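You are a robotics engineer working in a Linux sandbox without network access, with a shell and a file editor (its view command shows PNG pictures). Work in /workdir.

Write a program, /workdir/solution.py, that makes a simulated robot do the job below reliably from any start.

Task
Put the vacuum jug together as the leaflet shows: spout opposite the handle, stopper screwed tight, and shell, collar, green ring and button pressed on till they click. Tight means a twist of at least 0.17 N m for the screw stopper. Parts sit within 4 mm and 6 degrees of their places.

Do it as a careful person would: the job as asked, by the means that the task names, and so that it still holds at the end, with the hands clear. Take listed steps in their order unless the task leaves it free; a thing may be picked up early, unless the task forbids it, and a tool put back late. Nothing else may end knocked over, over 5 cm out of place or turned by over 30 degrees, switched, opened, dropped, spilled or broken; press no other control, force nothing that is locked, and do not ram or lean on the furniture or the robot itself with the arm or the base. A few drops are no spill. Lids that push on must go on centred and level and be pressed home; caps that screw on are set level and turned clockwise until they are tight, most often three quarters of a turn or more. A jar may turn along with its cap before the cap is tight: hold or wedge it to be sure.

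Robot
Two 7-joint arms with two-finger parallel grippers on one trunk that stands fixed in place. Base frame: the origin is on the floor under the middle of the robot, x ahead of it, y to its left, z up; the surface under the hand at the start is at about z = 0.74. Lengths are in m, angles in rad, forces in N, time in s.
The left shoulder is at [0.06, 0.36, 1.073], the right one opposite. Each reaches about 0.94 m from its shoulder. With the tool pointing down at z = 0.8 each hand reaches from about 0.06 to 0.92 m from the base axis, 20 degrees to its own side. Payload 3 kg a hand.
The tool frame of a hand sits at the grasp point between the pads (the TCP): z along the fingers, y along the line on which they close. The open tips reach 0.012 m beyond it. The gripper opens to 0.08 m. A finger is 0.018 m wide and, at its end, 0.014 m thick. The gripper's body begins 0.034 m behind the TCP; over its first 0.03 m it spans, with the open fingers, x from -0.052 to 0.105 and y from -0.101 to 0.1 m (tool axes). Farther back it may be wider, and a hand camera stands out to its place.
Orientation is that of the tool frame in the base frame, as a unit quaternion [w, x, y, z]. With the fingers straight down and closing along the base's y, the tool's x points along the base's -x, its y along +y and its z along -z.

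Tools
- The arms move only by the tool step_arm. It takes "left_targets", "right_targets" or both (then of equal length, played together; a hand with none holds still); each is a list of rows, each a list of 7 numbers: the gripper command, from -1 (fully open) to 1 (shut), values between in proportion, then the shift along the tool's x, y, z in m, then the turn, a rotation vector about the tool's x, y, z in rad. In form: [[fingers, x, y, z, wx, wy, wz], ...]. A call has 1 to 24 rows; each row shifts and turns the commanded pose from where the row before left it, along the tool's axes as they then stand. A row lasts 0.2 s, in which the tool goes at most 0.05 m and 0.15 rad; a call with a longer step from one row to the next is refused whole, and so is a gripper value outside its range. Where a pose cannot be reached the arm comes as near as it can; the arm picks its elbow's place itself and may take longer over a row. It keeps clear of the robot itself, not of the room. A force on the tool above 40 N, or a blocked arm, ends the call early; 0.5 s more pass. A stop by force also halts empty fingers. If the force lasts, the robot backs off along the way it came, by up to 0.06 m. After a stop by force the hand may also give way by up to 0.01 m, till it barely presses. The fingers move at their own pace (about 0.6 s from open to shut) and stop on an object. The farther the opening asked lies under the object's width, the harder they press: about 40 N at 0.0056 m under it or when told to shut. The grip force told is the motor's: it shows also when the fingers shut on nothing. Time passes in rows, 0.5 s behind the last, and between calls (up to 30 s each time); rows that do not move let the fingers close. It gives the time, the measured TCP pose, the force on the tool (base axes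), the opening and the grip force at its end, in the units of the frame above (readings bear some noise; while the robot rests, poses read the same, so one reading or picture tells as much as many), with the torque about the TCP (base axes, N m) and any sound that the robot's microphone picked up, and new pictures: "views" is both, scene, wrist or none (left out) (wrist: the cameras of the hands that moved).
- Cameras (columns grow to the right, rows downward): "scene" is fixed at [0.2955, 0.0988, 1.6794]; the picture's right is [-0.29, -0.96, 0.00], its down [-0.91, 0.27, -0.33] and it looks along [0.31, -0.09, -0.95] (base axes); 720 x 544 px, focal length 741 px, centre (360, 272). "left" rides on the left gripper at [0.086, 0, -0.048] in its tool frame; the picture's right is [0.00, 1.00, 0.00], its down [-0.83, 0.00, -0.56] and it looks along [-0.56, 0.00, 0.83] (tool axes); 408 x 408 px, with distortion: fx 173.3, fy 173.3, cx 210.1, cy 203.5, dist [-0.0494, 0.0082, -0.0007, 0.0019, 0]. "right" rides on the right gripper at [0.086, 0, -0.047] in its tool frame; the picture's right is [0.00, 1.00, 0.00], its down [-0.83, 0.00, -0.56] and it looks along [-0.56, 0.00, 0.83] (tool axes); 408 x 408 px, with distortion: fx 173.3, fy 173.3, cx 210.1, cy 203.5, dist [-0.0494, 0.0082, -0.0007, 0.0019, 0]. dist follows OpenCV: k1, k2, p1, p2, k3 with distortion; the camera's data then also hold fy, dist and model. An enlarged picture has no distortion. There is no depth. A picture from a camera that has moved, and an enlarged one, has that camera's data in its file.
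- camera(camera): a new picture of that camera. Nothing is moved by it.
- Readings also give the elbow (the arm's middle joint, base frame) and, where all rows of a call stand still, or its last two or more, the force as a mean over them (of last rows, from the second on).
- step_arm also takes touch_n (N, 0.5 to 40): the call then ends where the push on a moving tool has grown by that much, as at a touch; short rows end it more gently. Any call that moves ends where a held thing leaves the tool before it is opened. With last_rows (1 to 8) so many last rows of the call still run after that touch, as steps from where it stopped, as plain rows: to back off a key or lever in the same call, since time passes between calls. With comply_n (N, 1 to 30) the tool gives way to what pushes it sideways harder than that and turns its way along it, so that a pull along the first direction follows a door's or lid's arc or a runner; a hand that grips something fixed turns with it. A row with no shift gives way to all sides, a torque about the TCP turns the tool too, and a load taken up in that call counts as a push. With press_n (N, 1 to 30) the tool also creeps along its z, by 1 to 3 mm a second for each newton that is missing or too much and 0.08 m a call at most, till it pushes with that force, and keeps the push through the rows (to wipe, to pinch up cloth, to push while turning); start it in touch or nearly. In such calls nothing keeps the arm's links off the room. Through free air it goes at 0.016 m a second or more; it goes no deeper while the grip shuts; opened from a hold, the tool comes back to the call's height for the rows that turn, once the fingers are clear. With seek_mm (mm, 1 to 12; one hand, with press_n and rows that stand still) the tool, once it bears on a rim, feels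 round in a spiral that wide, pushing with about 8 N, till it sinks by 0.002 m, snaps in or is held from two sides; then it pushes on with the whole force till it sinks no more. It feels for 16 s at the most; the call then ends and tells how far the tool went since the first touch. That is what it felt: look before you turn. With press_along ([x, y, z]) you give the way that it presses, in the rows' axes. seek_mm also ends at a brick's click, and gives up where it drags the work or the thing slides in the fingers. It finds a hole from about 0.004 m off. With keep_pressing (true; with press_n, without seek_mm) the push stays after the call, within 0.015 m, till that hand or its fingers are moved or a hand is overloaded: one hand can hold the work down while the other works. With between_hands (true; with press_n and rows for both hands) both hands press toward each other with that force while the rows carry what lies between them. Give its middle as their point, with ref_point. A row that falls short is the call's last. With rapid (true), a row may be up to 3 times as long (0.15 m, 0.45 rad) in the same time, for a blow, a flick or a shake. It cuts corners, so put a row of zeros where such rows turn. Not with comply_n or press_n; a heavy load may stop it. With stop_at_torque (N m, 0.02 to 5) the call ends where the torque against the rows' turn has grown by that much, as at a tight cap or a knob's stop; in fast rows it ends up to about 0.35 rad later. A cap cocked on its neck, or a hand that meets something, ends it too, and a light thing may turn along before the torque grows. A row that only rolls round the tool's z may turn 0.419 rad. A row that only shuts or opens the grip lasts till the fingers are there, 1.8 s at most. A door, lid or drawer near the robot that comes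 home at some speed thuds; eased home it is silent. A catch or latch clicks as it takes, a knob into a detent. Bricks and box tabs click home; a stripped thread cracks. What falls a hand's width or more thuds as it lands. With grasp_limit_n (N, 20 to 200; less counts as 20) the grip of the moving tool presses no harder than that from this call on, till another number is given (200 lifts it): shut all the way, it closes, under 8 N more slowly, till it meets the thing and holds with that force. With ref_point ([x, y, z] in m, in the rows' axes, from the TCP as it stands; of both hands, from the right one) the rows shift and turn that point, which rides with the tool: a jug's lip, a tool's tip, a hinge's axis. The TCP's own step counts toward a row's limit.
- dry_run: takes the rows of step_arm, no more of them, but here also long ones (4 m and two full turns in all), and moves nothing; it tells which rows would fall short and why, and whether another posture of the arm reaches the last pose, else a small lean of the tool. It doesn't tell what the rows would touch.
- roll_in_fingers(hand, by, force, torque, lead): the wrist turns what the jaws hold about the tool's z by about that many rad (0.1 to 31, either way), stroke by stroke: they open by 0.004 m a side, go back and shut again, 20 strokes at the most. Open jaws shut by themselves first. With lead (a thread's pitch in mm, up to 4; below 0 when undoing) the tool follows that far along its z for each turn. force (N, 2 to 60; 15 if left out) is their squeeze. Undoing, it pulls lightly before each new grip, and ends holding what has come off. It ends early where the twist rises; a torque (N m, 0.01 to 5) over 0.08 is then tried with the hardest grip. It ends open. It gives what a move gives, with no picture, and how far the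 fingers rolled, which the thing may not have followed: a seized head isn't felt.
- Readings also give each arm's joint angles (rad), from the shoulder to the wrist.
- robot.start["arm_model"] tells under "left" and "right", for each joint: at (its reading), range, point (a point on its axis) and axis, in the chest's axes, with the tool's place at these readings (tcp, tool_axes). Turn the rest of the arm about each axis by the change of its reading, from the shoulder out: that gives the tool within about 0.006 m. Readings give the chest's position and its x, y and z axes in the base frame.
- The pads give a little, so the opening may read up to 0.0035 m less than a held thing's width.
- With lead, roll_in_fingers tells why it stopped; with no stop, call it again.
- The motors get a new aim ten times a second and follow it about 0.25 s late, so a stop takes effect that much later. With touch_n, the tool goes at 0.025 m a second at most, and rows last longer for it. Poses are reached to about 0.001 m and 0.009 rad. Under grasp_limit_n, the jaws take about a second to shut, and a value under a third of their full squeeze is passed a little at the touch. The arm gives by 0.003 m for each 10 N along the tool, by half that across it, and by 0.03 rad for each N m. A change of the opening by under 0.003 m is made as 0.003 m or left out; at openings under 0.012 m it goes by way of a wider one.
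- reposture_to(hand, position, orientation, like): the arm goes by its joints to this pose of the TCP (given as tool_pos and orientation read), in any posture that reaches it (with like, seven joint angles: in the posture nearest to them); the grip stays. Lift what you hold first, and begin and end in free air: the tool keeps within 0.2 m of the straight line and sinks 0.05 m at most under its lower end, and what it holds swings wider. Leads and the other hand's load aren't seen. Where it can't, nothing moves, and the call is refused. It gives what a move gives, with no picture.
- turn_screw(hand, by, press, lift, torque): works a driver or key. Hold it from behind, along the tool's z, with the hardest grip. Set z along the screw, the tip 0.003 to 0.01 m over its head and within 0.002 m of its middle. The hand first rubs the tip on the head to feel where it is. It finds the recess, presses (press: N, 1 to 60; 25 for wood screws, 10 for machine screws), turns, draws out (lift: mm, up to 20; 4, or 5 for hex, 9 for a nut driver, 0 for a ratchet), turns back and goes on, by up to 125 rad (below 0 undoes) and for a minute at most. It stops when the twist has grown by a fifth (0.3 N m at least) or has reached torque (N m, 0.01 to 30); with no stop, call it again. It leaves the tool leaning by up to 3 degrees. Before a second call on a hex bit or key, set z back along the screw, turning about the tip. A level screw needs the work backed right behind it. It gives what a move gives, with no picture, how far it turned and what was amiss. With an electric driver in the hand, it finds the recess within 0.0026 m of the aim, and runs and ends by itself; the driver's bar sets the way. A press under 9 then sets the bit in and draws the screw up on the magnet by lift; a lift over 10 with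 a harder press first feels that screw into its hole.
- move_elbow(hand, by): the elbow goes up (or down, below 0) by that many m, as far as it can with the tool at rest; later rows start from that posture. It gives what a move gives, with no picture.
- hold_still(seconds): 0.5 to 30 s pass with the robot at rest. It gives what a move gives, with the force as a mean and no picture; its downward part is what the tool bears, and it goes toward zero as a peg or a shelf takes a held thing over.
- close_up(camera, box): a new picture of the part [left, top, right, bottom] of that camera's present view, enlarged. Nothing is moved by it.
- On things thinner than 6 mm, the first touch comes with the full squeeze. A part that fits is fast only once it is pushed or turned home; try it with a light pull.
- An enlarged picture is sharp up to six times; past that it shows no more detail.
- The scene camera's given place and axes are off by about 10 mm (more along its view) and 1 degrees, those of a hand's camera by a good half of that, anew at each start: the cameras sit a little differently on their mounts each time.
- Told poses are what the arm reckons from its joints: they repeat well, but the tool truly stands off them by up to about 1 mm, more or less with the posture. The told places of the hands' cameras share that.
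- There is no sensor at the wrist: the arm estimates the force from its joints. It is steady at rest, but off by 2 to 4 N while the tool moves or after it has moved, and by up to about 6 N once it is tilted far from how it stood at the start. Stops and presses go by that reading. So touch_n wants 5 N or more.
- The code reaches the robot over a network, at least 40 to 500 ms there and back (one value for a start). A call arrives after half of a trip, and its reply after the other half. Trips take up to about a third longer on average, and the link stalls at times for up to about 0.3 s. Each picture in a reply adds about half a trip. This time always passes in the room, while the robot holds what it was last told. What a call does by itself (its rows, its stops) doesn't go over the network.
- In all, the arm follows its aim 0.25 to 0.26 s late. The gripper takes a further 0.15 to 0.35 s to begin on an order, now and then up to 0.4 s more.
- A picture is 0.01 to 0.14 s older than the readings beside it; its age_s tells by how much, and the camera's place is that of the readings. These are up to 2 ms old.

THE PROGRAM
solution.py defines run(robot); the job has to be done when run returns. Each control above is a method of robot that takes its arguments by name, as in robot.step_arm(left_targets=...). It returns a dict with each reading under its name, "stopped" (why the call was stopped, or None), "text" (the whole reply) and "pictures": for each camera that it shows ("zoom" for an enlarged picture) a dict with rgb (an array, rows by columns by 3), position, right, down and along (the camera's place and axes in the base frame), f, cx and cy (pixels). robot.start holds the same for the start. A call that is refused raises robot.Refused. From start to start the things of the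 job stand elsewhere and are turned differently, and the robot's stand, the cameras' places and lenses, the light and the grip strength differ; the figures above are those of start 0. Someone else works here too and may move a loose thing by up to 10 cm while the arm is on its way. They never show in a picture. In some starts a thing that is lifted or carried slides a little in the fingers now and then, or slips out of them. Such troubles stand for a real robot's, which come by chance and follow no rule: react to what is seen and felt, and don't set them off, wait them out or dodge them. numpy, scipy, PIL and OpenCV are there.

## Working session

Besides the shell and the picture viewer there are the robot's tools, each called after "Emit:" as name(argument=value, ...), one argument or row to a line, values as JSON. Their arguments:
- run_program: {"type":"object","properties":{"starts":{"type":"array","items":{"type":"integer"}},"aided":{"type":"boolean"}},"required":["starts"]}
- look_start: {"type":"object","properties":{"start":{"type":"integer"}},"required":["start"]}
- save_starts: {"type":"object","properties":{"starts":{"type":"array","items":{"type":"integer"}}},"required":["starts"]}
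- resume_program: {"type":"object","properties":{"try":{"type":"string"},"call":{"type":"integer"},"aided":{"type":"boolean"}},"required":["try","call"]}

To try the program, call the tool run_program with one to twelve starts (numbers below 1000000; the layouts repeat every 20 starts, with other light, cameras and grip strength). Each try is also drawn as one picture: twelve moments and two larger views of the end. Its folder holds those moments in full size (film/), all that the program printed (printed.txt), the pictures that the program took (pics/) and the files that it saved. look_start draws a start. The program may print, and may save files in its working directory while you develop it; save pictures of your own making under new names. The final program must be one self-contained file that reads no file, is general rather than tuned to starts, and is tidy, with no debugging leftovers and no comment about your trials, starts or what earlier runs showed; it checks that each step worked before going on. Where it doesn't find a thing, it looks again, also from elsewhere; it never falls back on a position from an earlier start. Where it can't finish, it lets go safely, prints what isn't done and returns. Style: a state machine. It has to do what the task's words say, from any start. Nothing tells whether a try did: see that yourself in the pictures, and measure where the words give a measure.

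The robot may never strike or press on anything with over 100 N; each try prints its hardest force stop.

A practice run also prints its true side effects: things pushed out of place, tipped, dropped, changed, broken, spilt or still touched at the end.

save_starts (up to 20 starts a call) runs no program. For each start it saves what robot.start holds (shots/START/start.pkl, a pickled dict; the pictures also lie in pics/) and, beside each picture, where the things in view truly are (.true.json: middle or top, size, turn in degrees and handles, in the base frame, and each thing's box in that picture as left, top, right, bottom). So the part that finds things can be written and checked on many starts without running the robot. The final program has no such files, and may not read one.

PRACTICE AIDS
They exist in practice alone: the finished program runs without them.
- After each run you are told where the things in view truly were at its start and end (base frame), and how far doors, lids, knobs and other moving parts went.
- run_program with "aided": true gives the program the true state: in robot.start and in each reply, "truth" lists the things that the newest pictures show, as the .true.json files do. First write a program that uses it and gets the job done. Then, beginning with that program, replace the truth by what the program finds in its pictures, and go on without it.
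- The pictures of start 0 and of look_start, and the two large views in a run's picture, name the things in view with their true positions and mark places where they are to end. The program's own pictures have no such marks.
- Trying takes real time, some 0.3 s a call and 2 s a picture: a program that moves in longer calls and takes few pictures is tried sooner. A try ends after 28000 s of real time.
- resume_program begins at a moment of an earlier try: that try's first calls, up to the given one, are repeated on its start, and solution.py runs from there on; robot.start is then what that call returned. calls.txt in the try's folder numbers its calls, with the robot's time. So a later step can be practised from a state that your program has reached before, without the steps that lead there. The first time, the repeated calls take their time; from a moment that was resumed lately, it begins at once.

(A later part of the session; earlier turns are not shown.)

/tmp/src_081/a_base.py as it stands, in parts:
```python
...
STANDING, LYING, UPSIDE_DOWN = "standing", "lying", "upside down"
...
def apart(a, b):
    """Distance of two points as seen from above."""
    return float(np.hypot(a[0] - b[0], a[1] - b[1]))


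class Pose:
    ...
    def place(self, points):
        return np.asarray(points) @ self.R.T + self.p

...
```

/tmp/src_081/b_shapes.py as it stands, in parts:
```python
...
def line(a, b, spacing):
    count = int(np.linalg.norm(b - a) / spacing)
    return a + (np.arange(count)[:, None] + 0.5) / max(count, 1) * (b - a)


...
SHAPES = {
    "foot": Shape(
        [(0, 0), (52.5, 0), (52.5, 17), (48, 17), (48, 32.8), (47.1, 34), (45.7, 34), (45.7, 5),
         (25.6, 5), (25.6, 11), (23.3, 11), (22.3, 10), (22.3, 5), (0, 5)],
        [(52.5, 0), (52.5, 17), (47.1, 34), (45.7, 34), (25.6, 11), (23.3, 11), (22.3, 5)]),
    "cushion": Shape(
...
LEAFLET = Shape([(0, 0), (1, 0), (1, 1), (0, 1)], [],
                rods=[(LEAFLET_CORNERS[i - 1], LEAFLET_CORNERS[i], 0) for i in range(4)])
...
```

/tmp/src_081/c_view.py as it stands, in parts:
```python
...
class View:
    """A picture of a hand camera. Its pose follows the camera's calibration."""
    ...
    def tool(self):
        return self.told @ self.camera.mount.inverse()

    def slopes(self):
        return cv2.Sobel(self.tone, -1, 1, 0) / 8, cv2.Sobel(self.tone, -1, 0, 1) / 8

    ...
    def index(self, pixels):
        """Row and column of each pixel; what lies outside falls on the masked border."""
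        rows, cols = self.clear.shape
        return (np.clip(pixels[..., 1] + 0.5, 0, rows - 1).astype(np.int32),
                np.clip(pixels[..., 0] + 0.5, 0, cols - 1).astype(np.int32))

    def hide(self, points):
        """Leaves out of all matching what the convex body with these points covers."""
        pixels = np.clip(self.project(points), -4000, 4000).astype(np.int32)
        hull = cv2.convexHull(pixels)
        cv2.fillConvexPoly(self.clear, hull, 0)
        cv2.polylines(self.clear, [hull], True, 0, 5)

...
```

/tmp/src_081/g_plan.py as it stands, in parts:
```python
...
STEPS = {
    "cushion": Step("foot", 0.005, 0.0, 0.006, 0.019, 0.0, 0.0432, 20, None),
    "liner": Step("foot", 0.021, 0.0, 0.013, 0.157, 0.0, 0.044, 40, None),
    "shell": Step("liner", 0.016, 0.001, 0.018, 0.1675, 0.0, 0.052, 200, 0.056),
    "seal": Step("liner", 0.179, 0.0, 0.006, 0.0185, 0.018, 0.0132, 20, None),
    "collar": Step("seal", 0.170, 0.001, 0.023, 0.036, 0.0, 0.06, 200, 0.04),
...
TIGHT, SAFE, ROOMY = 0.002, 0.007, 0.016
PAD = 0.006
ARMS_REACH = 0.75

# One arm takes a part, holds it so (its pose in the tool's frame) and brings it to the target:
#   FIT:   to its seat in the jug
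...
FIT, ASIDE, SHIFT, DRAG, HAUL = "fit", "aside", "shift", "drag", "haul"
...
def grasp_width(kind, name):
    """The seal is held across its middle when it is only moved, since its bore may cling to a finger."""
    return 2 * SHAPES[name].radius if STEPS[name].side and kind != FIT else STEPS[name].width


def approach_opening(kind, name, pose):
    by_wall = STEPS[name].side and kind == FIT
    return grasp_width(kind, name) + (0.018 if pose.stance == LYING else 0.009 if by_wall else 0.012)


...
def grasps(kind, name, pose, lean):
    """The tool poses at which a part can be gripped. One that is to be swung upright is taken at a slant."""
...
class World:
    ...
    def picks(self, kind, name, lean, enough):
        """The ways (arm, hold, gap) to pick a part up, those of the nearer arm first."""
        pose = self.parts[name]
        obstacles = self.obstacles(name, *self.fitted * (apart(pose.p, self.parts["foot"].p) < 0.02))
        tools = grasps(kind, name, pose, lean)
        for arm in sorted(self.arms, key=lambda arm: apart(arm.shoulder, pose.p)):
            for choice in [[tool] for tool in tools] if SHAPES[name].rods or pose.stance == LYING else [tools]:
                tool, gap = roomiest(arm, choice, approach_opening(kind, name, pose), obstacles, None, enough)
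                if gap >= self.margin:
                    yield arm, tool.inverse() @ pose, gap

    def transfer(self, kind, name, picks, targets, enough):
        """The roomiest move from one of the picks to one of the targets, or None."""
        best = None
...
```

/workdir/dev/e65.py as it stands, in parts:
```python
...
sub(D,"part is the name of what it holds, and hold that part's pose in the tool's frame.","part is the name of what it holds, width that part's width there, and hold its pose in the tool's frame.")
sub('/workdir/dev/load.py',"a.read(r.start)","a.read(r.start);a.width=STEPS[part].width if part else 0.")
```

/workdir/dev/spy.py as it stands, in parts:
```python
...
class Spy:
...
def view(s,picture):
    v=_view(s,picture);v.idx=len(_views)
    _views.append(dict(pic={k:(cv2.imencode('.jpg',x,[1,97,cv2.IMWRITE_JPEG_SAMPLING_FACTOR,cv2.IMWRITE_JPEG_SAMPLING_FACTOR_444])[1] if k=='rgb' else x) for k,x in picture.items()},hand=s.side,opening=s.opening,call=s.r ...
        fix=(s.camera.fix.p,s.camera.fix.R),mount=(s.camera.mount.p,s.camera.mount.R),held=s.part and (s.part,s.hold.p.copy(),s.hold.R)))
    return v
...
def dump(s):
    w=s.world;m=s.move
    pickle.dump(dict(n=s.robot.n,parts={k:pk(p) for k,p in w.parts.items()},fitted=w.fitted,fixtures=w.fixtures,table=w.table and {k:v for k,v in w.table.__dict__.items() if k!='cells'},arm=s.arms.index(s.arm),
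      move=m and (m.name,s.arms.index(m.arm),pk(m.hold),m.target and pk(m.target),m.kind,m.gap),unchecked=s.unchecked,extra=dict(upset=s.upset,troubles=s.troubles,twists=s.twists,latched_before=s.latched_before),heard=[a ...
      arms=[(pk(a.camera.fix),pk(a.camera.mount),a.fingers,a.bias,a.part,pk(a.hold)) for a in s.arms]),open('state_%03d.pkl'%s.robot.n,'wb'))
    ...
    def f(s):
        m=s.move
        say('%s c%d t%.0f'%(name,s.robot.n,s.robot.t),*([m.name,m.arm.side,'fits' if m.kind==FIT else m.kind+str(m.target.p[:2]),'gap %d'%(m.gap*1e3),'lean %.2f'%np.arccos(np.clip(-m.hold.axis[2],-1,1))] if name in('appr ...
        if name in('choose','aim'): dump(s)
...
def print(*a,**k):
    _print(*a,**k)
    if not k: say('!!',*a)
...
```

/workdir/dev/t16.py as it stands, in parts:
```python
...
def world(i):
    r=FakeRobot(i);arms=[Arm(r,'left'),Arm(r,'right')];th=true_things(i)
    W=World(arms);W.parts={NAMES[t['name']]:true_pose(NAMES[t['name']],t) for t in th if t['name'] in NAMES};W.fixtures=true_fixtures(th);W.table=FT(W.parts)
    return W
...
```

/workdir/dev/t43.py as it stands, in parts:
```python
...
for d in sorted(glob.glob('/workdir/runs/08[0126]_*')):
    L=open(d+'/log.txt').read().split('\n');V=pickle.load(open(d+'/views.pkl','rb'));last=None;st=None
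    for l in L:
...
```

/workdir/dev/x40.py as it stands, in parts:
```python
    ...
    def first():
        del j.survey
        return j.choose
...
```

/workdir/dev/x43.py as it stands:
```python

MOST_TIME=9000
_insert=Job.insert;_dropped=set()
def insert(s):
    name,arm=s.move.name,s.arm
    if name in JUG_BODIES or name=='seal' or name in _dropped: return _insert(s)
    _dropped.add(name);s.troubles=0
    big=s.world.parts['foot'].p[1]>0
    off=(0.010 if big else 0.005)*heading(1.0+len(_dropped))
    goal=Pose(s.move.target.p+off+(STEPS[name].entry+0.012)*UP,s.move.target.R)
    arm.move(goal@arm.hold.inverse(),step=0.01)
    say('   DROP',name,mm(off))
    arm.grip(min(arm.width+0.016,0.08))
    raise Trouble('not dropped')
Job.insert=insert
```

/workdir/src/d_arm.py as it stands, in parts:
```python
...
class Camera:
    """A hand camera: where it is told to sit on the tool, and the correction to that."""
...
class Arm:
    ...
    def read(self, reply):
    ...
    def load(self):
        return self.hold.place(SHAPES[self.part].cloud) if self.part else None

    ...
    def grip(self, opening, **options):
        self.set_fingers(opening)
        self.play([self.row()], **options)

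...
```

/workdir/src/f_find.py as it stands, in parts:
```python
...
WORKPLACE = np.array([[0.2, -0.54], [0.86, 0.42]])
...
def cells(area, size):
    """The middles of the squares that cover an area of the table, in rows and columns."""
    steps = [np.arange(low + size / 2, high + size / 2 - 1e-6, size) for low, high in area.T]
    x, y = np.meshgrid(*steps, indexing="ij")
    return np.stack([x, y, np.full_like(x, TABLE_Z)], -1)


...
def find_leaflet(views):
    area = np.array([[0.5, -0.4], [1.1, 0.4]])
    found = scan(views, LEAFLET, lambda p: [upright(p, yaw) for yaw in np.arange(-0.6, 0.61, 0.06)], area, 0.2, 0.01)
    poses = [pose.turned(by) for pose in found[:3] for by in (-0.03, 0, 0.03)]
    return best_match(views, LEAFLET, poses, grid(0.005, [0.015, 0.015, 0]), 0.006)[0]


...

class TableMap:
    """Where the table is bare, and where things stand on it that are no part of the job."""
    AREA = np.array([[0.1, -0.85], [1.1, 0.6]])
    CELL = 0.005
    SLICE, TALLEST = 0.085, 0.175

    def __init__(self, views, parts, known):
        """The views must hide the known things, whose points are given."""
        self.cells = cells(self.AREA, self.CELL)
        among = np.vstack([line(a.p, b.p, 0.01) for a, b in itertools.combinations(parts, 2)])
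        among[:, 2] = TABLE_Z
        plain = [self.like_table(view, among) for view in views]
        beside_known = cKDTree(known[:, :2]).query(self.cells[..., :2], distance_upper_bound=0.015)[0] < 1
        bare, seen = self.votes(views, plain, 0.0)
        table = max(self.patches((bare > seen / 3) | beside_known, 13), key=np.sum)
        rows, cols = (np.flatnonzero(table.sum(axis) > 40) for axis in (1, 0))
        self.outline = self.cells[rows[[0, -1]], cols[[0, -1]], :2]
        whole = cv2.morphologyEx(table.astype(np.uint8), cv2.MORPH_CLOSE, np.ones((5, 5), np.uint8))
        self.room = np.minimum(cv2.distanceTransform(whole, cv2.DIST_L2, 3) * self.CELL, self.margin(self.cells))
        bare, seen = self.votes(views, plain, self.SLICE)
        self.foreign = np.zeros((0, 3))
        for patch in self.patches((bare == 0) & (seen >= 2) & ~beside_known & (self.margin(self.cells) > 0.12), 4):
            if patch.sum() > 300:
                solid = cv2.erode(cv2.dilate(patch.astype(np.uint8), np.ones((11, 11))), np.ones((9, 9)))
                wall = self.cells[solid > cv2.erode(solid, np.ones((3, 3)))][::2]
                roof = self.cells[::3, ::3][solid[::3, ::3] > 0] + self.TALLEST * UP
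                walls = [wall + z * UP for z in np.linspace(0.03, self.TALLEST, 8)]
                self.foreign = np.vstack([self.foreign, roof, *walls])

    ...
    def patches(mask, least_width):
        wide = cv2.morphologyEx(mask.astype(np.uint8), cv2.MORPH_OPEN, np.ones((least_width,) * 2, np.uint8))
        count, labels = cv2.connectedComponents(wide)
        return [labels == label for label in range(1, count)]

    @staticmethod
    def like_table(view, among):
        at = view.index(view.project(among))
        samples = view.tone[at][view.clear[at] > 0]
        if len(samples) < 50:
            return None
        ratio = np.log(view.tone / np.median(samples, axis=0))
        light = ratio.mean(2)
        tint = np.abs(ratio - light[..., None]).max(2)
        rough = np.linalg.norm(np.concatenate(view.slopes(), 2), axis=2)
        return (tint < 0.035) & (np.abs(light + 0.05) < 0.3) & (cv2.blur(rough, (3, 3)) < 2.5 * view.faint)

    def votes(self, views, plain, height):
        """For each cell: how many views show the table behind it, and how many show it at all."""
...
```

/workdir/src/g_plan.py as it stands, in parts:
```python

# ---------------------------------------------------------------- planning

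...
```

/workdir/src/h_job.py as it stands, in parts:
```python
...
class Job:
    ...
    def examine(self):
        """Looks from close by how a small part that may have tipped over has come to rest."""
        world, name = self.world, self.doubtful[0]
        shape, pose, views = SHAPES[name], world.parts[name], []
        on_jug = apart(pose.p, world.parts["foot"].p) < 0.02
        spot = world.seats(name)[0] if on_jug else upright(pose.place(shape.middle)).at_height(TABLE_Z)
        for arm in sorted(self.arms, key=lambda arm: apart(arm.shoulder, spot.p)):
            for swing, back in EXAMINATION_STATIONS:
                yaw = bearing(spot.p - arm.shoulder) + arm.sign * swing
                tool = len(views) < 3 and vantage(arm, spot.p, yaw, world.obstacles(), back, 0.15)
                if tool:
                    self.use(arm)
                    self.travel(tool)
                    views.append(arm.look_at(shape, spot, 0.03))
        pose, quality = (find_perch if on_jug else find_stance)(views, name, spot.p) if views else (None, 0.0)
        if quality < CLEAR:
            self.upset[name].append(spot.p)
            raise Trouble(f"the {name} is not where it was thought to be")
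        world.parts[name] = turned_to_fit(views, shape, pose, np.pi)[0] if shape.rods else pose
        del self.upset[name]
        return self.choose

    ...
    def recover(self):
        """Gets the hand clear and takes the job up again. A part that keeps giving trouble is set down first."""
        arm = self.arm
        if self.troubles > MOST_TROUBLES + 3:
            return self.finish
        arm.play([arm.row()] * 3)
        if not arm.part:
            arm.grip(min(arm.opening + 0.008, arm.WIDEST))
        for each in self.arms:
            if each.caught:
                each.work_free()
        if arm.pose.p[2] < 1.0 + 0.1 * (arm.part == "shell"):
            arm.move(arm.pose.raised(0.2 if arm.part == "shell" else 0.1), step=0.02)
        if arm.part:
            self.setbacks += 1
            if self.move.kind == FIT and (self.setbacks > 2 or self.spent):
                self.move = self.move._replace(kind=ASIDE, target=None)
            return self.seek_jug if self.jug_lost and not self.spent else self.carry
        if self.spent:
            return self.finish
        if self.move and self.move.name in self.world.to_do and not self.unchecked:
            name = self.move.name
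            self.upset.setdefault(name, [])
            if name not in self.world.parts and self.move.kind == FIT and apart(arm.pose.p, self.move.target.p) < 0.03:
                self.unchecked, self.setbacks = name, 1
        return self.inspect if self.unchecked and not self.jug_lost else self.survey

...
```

View /workdir/runs/090_start305/film.png

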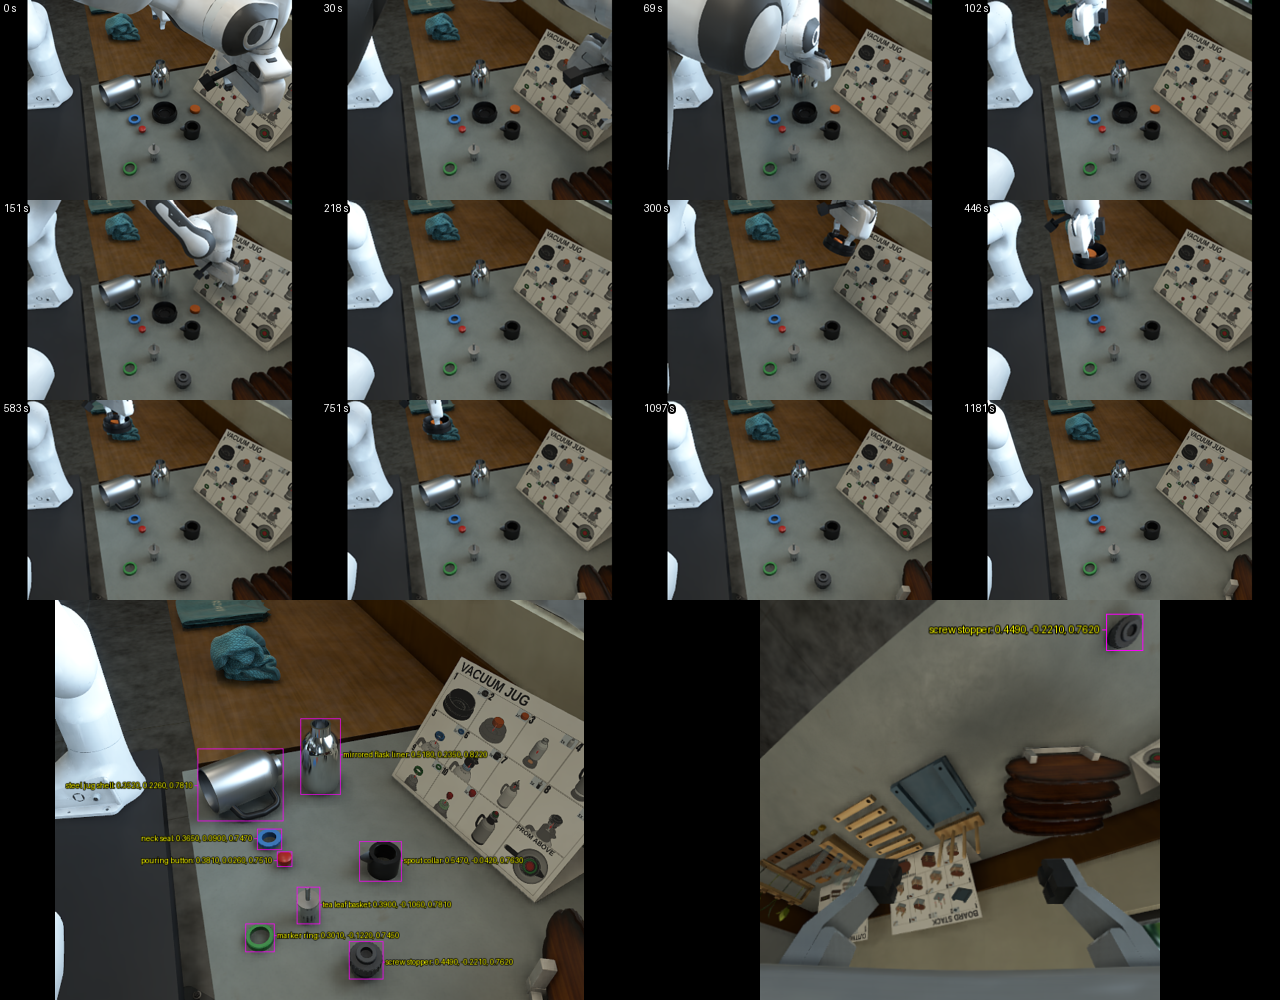

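```bash
cd /workdir && cat > dev/t45.py <<'EOF'
import pickle,glob,numpy as np,sys
np.set_printoptions(precision=2,suppress=True)
bad=0;n=0
for d in sorted(glob.glob('/workdir/runs/0[789]*_start*')):
    fs=sorted(glob.glob(d+'/state_*.pkl'))
    if not fs: continue
    t=pickle.load(open(fs[0],'rb'))['table'];f=t['foreign'];n+=1
    if len(f)==0 or t['outline'][0,1]>-.6 or f[:,0].max()-f[:,0].min()<.18: print(d[-12:],t['outline'].ravel(),len(f) and (f.min(0)[:2],f.max(0)[:2]))
print(n)
EOF
python3 dev/t45.py; ls dev/t3*.py | head -20; grep -l TableMap dev/t*.py
```

```text
090_start305 [ 0.22 -0.41  0.87  0.37] 0
36
dev/t3.py
dev/t30.py
dev/t31.py
dev/t32.py
dev/t33.py
dev/t34.py
dev/t35.py
dev/t36.py
dev/t13.py
dev/t16.py
dev/t30.py
```

```bash
cd /workdir && cat > dev/t46.py <<'EOF'
import pickle,glob,numpy as np,sys,cv2,importlib.util
sys.dont_write_bytecode=True
src=''.join(open(f).read() for f in sorted(glob.glob('/workdir/src/[a-h]_*.py')));S=type(sys)('s');exec(src,S.__dict__)
def load(d):
    V=pickle.load(open(d+'/views.pkl','rb'))[:8];st=pickle.load(open(sorted(glob.glob(d+'/state_*.pkl'))[0],'rb'))
    views=[]
    for v in V:
        a=st['arms'][v['hand']=='right'];cam=S.Camera.__new__(S.Camera);cam.fix=S.Pose(*a[0]);cam.mount=S.Pose(*a[1])
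        p=dict(v['pic']);p['rgb']=cv2.imdecode(p['rgb'],1);views.append(S.View(p,cam,v['opening']));views[-1].rgb=p['rgb']
    parts={k:S.Pose(*x) for k,x in st['parts'].items()}
    lf=S.find_leaflet(views);known=[lf.place(S.LEAFLET.cloud)]+[p.place(S.SHAPES[k].cloud) for k,p in parts.items()]
    for v in views:
        v.hide(lf.place(S.LEAFLET.hull))
        for k,p in parts.items():
            if k!='foot': v.hide(p.place(S.SHAPES[k].hull))
        v.hide(parts['foot'].place(S.SHAPES['foot'].hull))
    return views,parts,np.vstack(known)
if __name__=='__main__':
    views,parts,known=load(sys.argv[1]);t=S.TableMap(views,parts.values(),known);print(t.outline,len(t.foreign))
    import itertools
    among=np.vstack([S.line(a.p,b.p,.01) for a,b in itertools.combinations(parts.values(),2)]);among[:,2]=.74
    plain=[t.like_table(v,among) for v in views]
    b,s=t.votes(views,plain,0.);b2,s2=t.votes(views,plain,.085)
    im=lambda x:cv2.resize(np.dstack([(x*255).astype(np.uint8)]*3)[::-1,::-1],(435,300))
    top=np.hstack([im(b/np.maximum(s,1)),im(b2/np.maximum(s2,1)),im(np.minimum(s/4,1))])
    row=[]
    for v,m in list(zip(views,plain))[4:]:
        x=v.rgb.copy()
        if m is not None: x[m&(v.clear>0),1]=200
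        row.append(cv2.resize(x,(326,326)))
    bot=np.hstack(row);cv2.imwrite('/workdir/v/tm.png',np.vstack([top[:,:1304],bot])[...,::-1])
EOF
python3 dev/t46.py runs/090_start305
```

```text
[[ 0.2175 -0.4075]
 [ 0.8725  0.3675]] 0
```

View /workdir/v/tm.png

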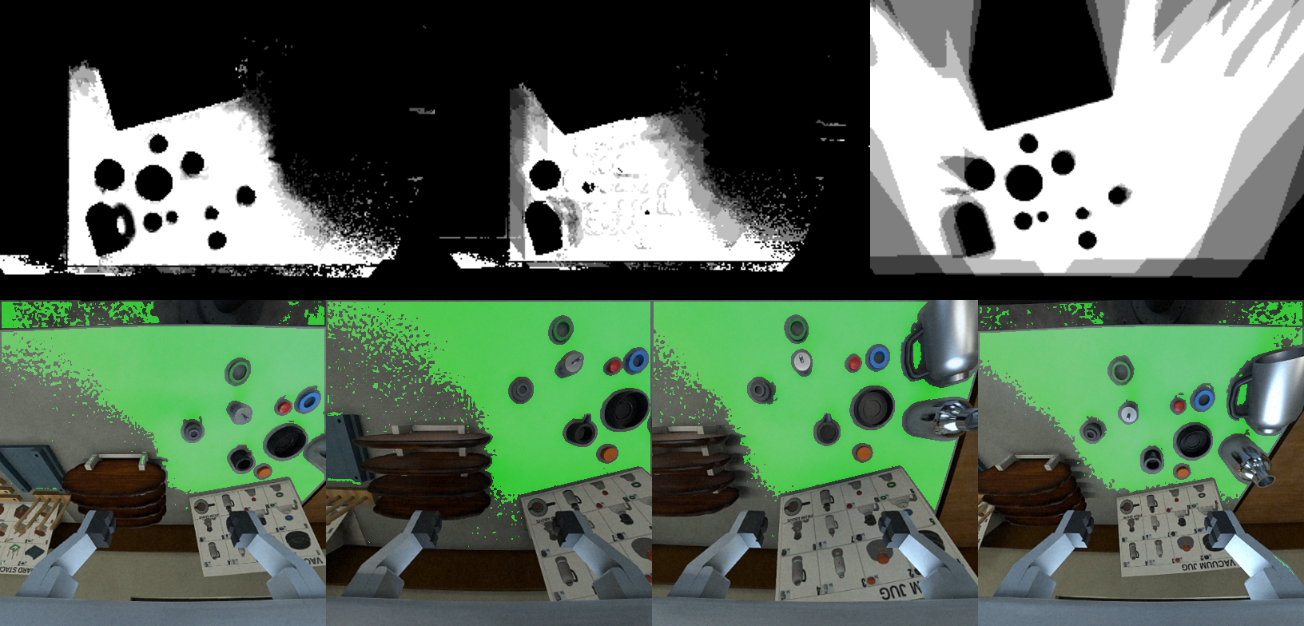

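```bash
cd /workdir && cat > dev/t47.py <<'EOF'
import sys,glob,pickle,numpy as np,os
sys.path.insert(0,'/workdir/dev');sys.dont_write_bytecode=True
from t46 import S,load,src
import re,inspect
np.set_printoptions(precision=2,suppress=True)
cls=src[src.index('class TableMap'):src.index('# ---------------------------------------------------------------- planning')]
Ts={}
for t in ('0.035','0.06','0.08'):
    g=dict(S.__dict__);exec(cls.replace('tint < 0.035','tint < '+t),g);Ts[t]=g['TableMap']
ds=[d for d in sorted(glob.glob('/workdir/runs/0[5-9]*_start*')) if os.path.exists(d+'/views.pkl') and os.path.exists(d+'/log.txt') and open(d+'/log.txt').read().startswith('survey c0')]
ds=list({d.split('start')[1]:d for d in ds}.values())
out=[]
for d in ds[int(sys.argv[1])::2]:
    try: views,parts,known=load(d)
    except Exception as e: continue
    r=[]
    for t,T in Ts.items():
        m=T(views,parts.values(),known);f=m.foreign
        r.append(np.r_[m.outline.ravel(),(np.r_[f.min(0)[:2],f.max(0)[:2]] if len(f) else np.zeros(4)),(m.room>.07).sum()/1e4])
    out.append((d[-12:],np.array(r)))
pickle.dump(out,open('/tmp/t47_%s.pkl'%sys.argv[1],'wb'))
EOF
(python3 dev/t47.py 0 & python3 dev/t47.py 1; wait); python3 - <<'EOF'
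import pickle,numpy as np
np.set_printoptions(precision=2,suppress=True,linewidth=200)
o=pickle.load(open('/tmp/t47_0.pkl','rb'))+pickle.load(open('/tmp/t47_1.pkl','rb'));print(len(o))
for d,r in o:
    if np.abs(r[1:,[0,2,3,4,6,7]]-r[0,[0,2,3,4,6,7]]).max()>.025: print(d,*r)
print(np.mean([r for d,r in o],0))
EOF
```

```text
56
050_start106 [ 0.37 -0.84  1.1   0.37  0.62 -0.72  0.98 -0.29  1.35] [ 0.17 -0.84  1.1   0.6   0.43 -0.72  0.98  0.49  1.64] [ 0.17 -0.84  1.1   0.6   0.43 -0.72  0.98  0.49  1.64]
090_start305 [ 0.22 -0.41  0.87  0.37  0.    0.    0.    0.    1.09] [ 0.22 -0.73  1.01  0.37  0.55 -0.61  0.83 -0.29  1.46] [ 0.22 -0.73  1.01  0.37  0.55 -0.61  0.83 -0.29  1.46]
067_start137 [ 0.32 -0.8   0.96  0.42  0.58 -0.68  0.85 -0.17  1.29] [ 0.32 -0.8   0.96  0.42  0.58 -0.68  0.85 -0.24  1.29] [ 0.32 -0.8   0.96  0.42  0.58 -0.68  0.85 -0.24  1.29]
078_start169 [ 0.32 -0.81  0.95  0.42  0.59 -0.69  0.84 -0.24  1.29] [ 0.32 -0.81  1.1   0.42  0.59 -0.69  0.97 -0.24  1.29] [ 0.32 -0.81  1.1   0.42  0.59 -0.69  0.97 -0.24  1.29]
081_start224 [ 0.27 -0.79  0.92  0.37  0.54 -0.67  0.81 -0.29  1.28] [ 0.27 -0.79  1.05  0.37  0.54 -0.67  0.89 -0.29  1.44] [ 0.27 -0.79  1.05  0.37  0.54 -0.67  0.89 -0.29  1.44]
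[[ 0.27 -0.77  1.02  0.35  0.55 -0.65  0.87 -0.3   1.34]
 [ 0.27 -0.78  1.03  0.35  0.56 -0.66  0.89 -0.29  1.36]
 [ 0.27 -0.78  1.03  0.35  0.56 -0.66  0.89 -0.29  1.36]]
```

```bash
cd /workdir && python3 - <<'EOF'
s=open('dev/t47.py').read()
s=s.replace('''for t in ('0.035','0.06','0.08'):
    g=dict(S.__dict__);exec(cls.replace('tint < 0.035','tint < '+t),g);Ts[t]=g['TableMap']
''','''for t in ('0.035','0.045'):
    g=dict(S.__dict__);exec(cls.replace('tint < 0.035','tint < '+t),g);Ts[t]=g['TableMap']
a=cls[cls.index("        tint = np.abs(ratio"):cls.index("    def votes")]
b="""        rough = np.linalg.norm(np.concatenate(view.slopes(), 2), axis=2)
        smooth = (np.abs(light + 0.05) < 0.3) & (cv2.blur(rough, (3, 3)) < 2.5 * view.faint)
        tint, places = ratio - light[..., None], np.dstack([*np.indices(light.shape), np.ones(light.shape)])
        drift = 0
        for _ in range(3):
            plain = smooth & (np.abs(tint - drift).max(2) < 0.035)
            drift = places @ np.linalg.lstsq(places[plain], tint[plain], rcond=None)[0]
        return plain

"""
g=dict(S.__dict__);exec(cls.replace(a,b),g);Ts['ad']=g['TableMap']
''')
open('dev/t47.py','w').write(s)
EOF
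(python3 dev/t47.py 0 & python3 dev/t47.py 1; wait); python3 - <<'EOF'
import pickle,numpy as np
np.set_printoptions(precision=2,suppress=True,linewidth=200)
o=pickle.load(open('/tmp/t47_0.pkl','rb'))+pickle.load(open('/tmp/t47_1.pkl','rb'));print(len(o))
for d,r in o:
    if np.abs(r[1:,[0,3,4,7]]-r[0,[0,3,4,7]]).max()>.025: print(d,*r[:,:8])
print(np.mean([r for d,r in o],0))
EOF
```

```text
56
050_start106 [ 0.37 -0.84  1.1   0.37  0.62 -0.72  0.98 -0.29] [ 0.17 -0.84  1.1   0.6   0.43 -0.72  0.98  0.49] [ 0.17 -0.84  1.1   0.6   0.43 -0.72  0.98  0.49]
090_start305 [ 0.22 -0.41  0.87  0.37  0.    0.    0.    0.  ] [ 0.22 -0.71  0.9   0.37  0.53 -0.59  0.79 -0.29] [ 0.22 -0.73  0.9   0.37  0.55 -0.61  0.79 -0.29]
067_start137 [ 0.32 -0.8   0.96  0.42  0.58 -0.68  0.85 -0.17] [ 0.32 -0.8   0.96  0.42  0.58 -0.68  0.85 -0.24] [ 0.32 -0.8   0.96  0.42  0.58 -0.68  0.85 -0.16]
[[ 0.27 -0.77  1.02  0.35  0.55 -0.65  0.87 -0.3   1.34]
 [ 0.27 -0.78  1.03  0.35  0.56 -0.66  0.89 -0.29  1.35]
 [ 0.27 -0.78  1.02  0.35  0.56 -0.66  0.88 -0.29  1.35]]
```

```bash
cd /workdir && python3 - <<'EOF'
def sub(f,a,b):
    f='/workdir/src/'+f;s=open(f).read();assert s.count(a)==1,(s.count(a),a);open(f,'w').write(s.replace(a,b))
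sub('f_find.py','''        """The views must hide the known things, whose points are given."""
''','''        """The views must hide the known things, whose points are given.

        Uneven light shifts the table's tint, so more of that is allowed if the table seems to end too soon.
        """
''')
sub('f_find.py','''        plain = [self.like_table(view, among) for view in views]
        beside_known = cKDTree(known[:, :2]).query(self.cells[..., :2], distance_upper_bound=0.015)[0] < 1
        bare, seen = self.votes(views, plain, 0.0)
        table = max(self.patches((bare > seen / 3) | beside_known, 13), key=np.sum)
        rows, cols = (np.flatnonzero(table.sum(axis) > 40) for axis in (1, 0))
        self.outline = self.cells[rows[[0, -1]], cols[[0, -1]], :2]
''','''        beside_known = cKDTree(known[:, :2]).query(self.cells[..., :2], distance_upper_bound=0.015)[0] < 1
        for most_tint in (0.035, 0.06):
            plain = [self.like_table(view, among, most_tint) for view in views]
            bare, seen = self.votes(views, plain, 0.0)
            table = max(self.patches((bare > seen / 3) | beside_known, 13), key=np.sum)
            rows, cols = (np.flatnonzero(table.sum(axis) > 40) for axis in (1, 0))
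            self.outline = self.cells[rows[[0, -1]], cols[[0, -1]], :2]
            if self.outline[0, 1] < WORKPLACE[0, 1] - 0.1:
                break
''')
sub('f_find.py','def like_table(view, among):','def like_table(view, among, most_tint):')
sub('f_find.py','(tint < 0.035)','(tint < most_tint)')
sub('g_plan.py','''PAD = 0.006
''','''PAD = 0.006
WIDEST_IN_FOOT = 0.052
''')
sub('g_plan.py','''    by_wall = STEPS[name].side and kind == FIT
    return grasp_width(kind, name) + (0.018 if pose.stance == LYING else 0.009 if by_wall else 0.012)
''','''    snug = name == "cushion" or STEPS[name].side and kind == FIT
    return grasp_width(kind, name) + (0.018 if pose.stance == LYING else 0.009 if snug else 0.012)
''')
sub('g_plan.py','''        """The ways (arm, hold, gap) to pick a part up, those of the nearer arm first."""
        pose = self.parts[name]
        obstacles = self.obstacles(name, *self.fitted * (apart(pose.p, self.parts["foot"].p) < 0.02))
        tools = grasps(kind, name, pose, lean)
''','''        """The ways (arm, hold, gap) to pick a part up, those of the nearer arm first.

        Beside a cushion that lies off centre in the foot, the fingers find room only across that offset.
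        """
        pose = self.parts[name]
        offset = (pose.p - self.parts["foot"].p) * [1, 1, 0]
        on_jug = bool(np.linalg.norm(offset) < ON_JUG)
        obstacles, tools = self.obstacles(name, *self.fitted * on_jug), grasps(kind, name, pose, lean)
        if on_jug and name == "cushion":
            across = sorted(tools, key=lambda tool: abs(tool.R[:, 1] @ offset))[:4]
            tools = [Pose(-0.3 * offset) @ tool for tool in across]
''')
sub('g_plan.py','''ARMS_REACH = 0.75
''','''ARMS_REACH = 0.75
ON_JUG = 0.028
''')
sub('h_job.py','''world.parts["foot"].p) < 0.02
        spot''','''world.parts["foot"].p) < ON_JUG
        spot''')
sub('h_job.py','''            arm.grip(min(arm.opening + 0.008, arm.WIDEST))
''','''            foot = self.world.parts.get("foot")
            in_foot = foot and np.linalg.norm(arm.pose.p - foot.p) < 0.05
            arm.grip(min(arm.opening + 0.008, WIDEST_IN_FOOT if in_foot else arm.WIDEST))
''')
s=open('dev/x43.py').read().replace("arm.width+0.016","arm.width+0.006");open('dev/x43.py','w').write(s)
EOF
awk 'length>120' src/*.py; python3 dev/mk.py h dev/spy.py dev/x43.py; python3 - <<'EOF'
import sys;sys.path.insert(0,'/workdir/dev');sys.dont_write_bytecode=True
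from t46 import S,load
for d in('090_start305','050_start106'):
    v,p,k=load('/workdir/runs/'+d);t=S.TableMap(v,p.values(),k);print(t.outline.ravel(),t.foreign.min(0),t.foreign.max(0))
EOF
```

```text
[ 0.2175 -0.7325  1.0125  0.3675] [ 0.5475 -0.6125  0.77  ] [ 0.8275 -0.2875  0.915 ]
[ 0.3675 -0.8375  1.0975  0.3725] [ 0.6225 -0.7175  0.77  ] [ 0.9825 -0.2875  0.915 ]
```

Emit:
run_program(
  starts=[313,305],
)

```text
start 313: the program ran to its end; ended at 1014 s after 433 calls; force stops 0; side effects: none; picture: runs/091_start313/film.png
truly, at the start (base frame, m): jug foot middle [0.541, -0.098, 0.757], turned -11.0 degrees; liner cushion middle [0.589, -0.223, 0.748], turned -177.0 degrees; mirrored flask liner middle [0.664, 0.144, 0.822], turned -57.0 degrees; neck seal middle [0.537, 0.08, 0.747], turned -172.0 degrees; tea leaf basket middle [0.456, -0.281, 0.781], turned 107.0 degrees; steel jug shell middle [0.437, 0.277, 0.781], turned 26.0 degrees; spout collar middle [0.386, 0.022, 0.763], turned 177.0 degrees; screw stopper middle [0.426, -0.127, 0.762], turned 59.0 degrees; marker ring middle [0.653, -0.123, 0.745], turned -76.0 degrees; pouring button middle [0.732, -0.02, 0.751], turned -122.0 degrees; oval serving board middle [0.668, -0.46, 0.832], turned -90.0 degrees; oval serving board middle [0.726, -0.46, 0.832], turned -90.0 degrees; oval serving board middle [0.784, -0.46, 0.832], turned -90.0 degrees; board holder middle [0.754, -0.46, 0.777], turned -90.0 degrees; oval serving board middle [0.842, -0.46, 0.832], turned -90.0 degrees
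truly, at the end (base frame, m): jug foot middle [0.54, -0.095, 0.757], turned -10.0 degrees; liner cushion middle [0.538, -0.092, 0.757], turned -97.0 degrees; mirrored flask liner middle [0.664, 0.144, 0.822], turned -57.0 degrees; neck seal middle [0.537, 0.08, 0.747], turned -172.0 degrees; tea leaf basket middle [0.456, -0.281, 0.781], turned 107.0 degrees; steel jug shell middle [0.437, 0.277, 0.781], turned 26.0 degrees; spout collar middle [0.386, 0.022, 0.763], turned 177.0 degrees; screw stopper middle [0.426, -0.127, 0.762], turned 59.0 degrees; marker ring middle [0.483, -0.428, 0.745], turned 124.0 degrees; pouring button middle [0.732, -0.02, 0.751], turned -122.0 degrees; oval serving board middle [0.668, -0.46, 0.832], turned -90.0 degrees
insert: the cushion has left the fingers
inspect: the cushion is not to be seen in the jug
examine: the cushion is not where it was thought to be
examine: the cushion is not where it was thought to be
examine: the cushion is not where it was thought to be
examine: the cushion is not where it was thought to be
examine: the cushion is not where it was thought to be
examine: the cushion is not where it was thought to be
examine: the cushion is not where it was thought to be
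examine: the cushion is not where it was thought to be
examine: the cushion is not where it was thought to be
examine: the cushion is not where it was thought to be
examine: the cushion is not where it was thought to be
examine: the cushion is not where it was thought to be
examine: the cushion is not where it was thought to be
Not done: the cushion is not fitted.
Not done: the liner is not fitted.
Not done: the shell is not fitted.
Not done: the seal is not fitted.
Not done: the collar is not fitted.
Not done: the basket is not fitted.
Not done: the stopper is not fitted.
Not done: the ring is not fitted.
Not done: the button is not fitted.
calls 433 MB 313

start 305: the program ran to its end; ended at 1187 s after 482 calls; force stops 0; side effects: none; picture: runs/091_start305/film.png
truly, at the start (base frame, m): jug foot middle [0.491, 0.087, 0.757], turned 1.0 degrees; liner cushion middle [0.622, 0.073, 0.748], turned 16.0 degrees; mirrored flask liner middle [0.518, 0.235, 0.822], turned 73.0 degrees; neck seal middle [0.365, 0.09, 0.747], turned -3.0 degrees; tea leaf basket middle [0.39, -0.106, 0.781], turned -142.0 degrees; steel jug shell middle [0.352, 0.226, 0.781], turned 108.0 degrees; spout collar middle [0.547, -0.042, 0.763], turned -179.0 degrees; screw stopper middle [0.449, -0.221, 0.762], turned 120.0 degrees; marker ring middle [0.301, -0.122, 0.745], turned -171.0 degrees; pouring button middle [0.381, 0.026, 0.751], turned 70.0 degrees; oval serving board middle [0.568, -0.46, 0.832], turned -90.0 degrees; oval serving board middle [0.626, -0.46, 0.832], turned -90.0 degrees; oval serving board middle [0.684, -0.46, 0.832], turned -90.0 degrees; oval serving board middle [0.742, -0.46, 0.832], turned -90.0 degrees; board holder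 middle [0.654, -0.46, 0.777], turned -90.0 degrees; jug leaflet middle [0.82, 0.029, 0.873], turned -75.0 degrees
truly, at the end (base frame, m): jug foot middle [0.491, 0.088, 0.757], turned 1.0 degrees; liner cushion middle [0.488, 0.093, 0.758], turned -65.0 degrees; mirrored flask liner middle [0.518, 0.235, 0.822], turned 73.0 degrees; neck seal middle [0.365, 0.09, 0.747], turned -3.0 degrees; tea leaf basket middle [0.39, -0.106, 0.781], turned -142.0 degrees; steel jug shell middle [0.352, 0.226, 0.781], turned 108.0 degrees; spout collar middle [0.547, -0.042, 0.763], turned -179.0 degrees; screw stopper middle [0.449, -0.221, 0.762], turned 120.0 degrees; marker ring middle [0.301, -0.122, 0.745], turned -171.0 degrees; pouring button middle [0.381, 0.026, 0.751], turned 70.0 degrees; oval serving board middle [0.568, -0.46, 0.832], turned -90.0 degrees; oval serving board middle [0.626, -0.46, 0.832], turned -90.0 degrees
insert: the cushion has left the fingers
inspect: the cushion is not to be seen in the jug
examine: the cushion is not where it was thought to be
examine: the cushion is not where it was thought to be
examine: the cushion is not where it was thought to be
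examine: the cushion is not where it was thought to be
examine: the cushion is not where it was thought to be
examine: the cushion is not where it was thought to be
examine: the cushion is not where it was thought to be
examine: the cushion is not where it was thought to be
examine: the cushion is not where it was thought to be
examine: the cushion is not where it was thought to be
examine: the cushion is not where it was thought to be
examine: the cushion is not where it was thought to be
examine: the cushion is not where it was thought to be
Not done: the cushion is not fitted.
Not done: the liner is not fitted.
Not done: the shell is not fitted.
Not done: the seal is not fitted.
Not done: the collar is not fitted.
Not done: the basket is not fitted.
Not done: the stopper is not fitted.
Not done: the ring is not fitted.
Not done: the button is not fitted.
calls 482 MB 313
```

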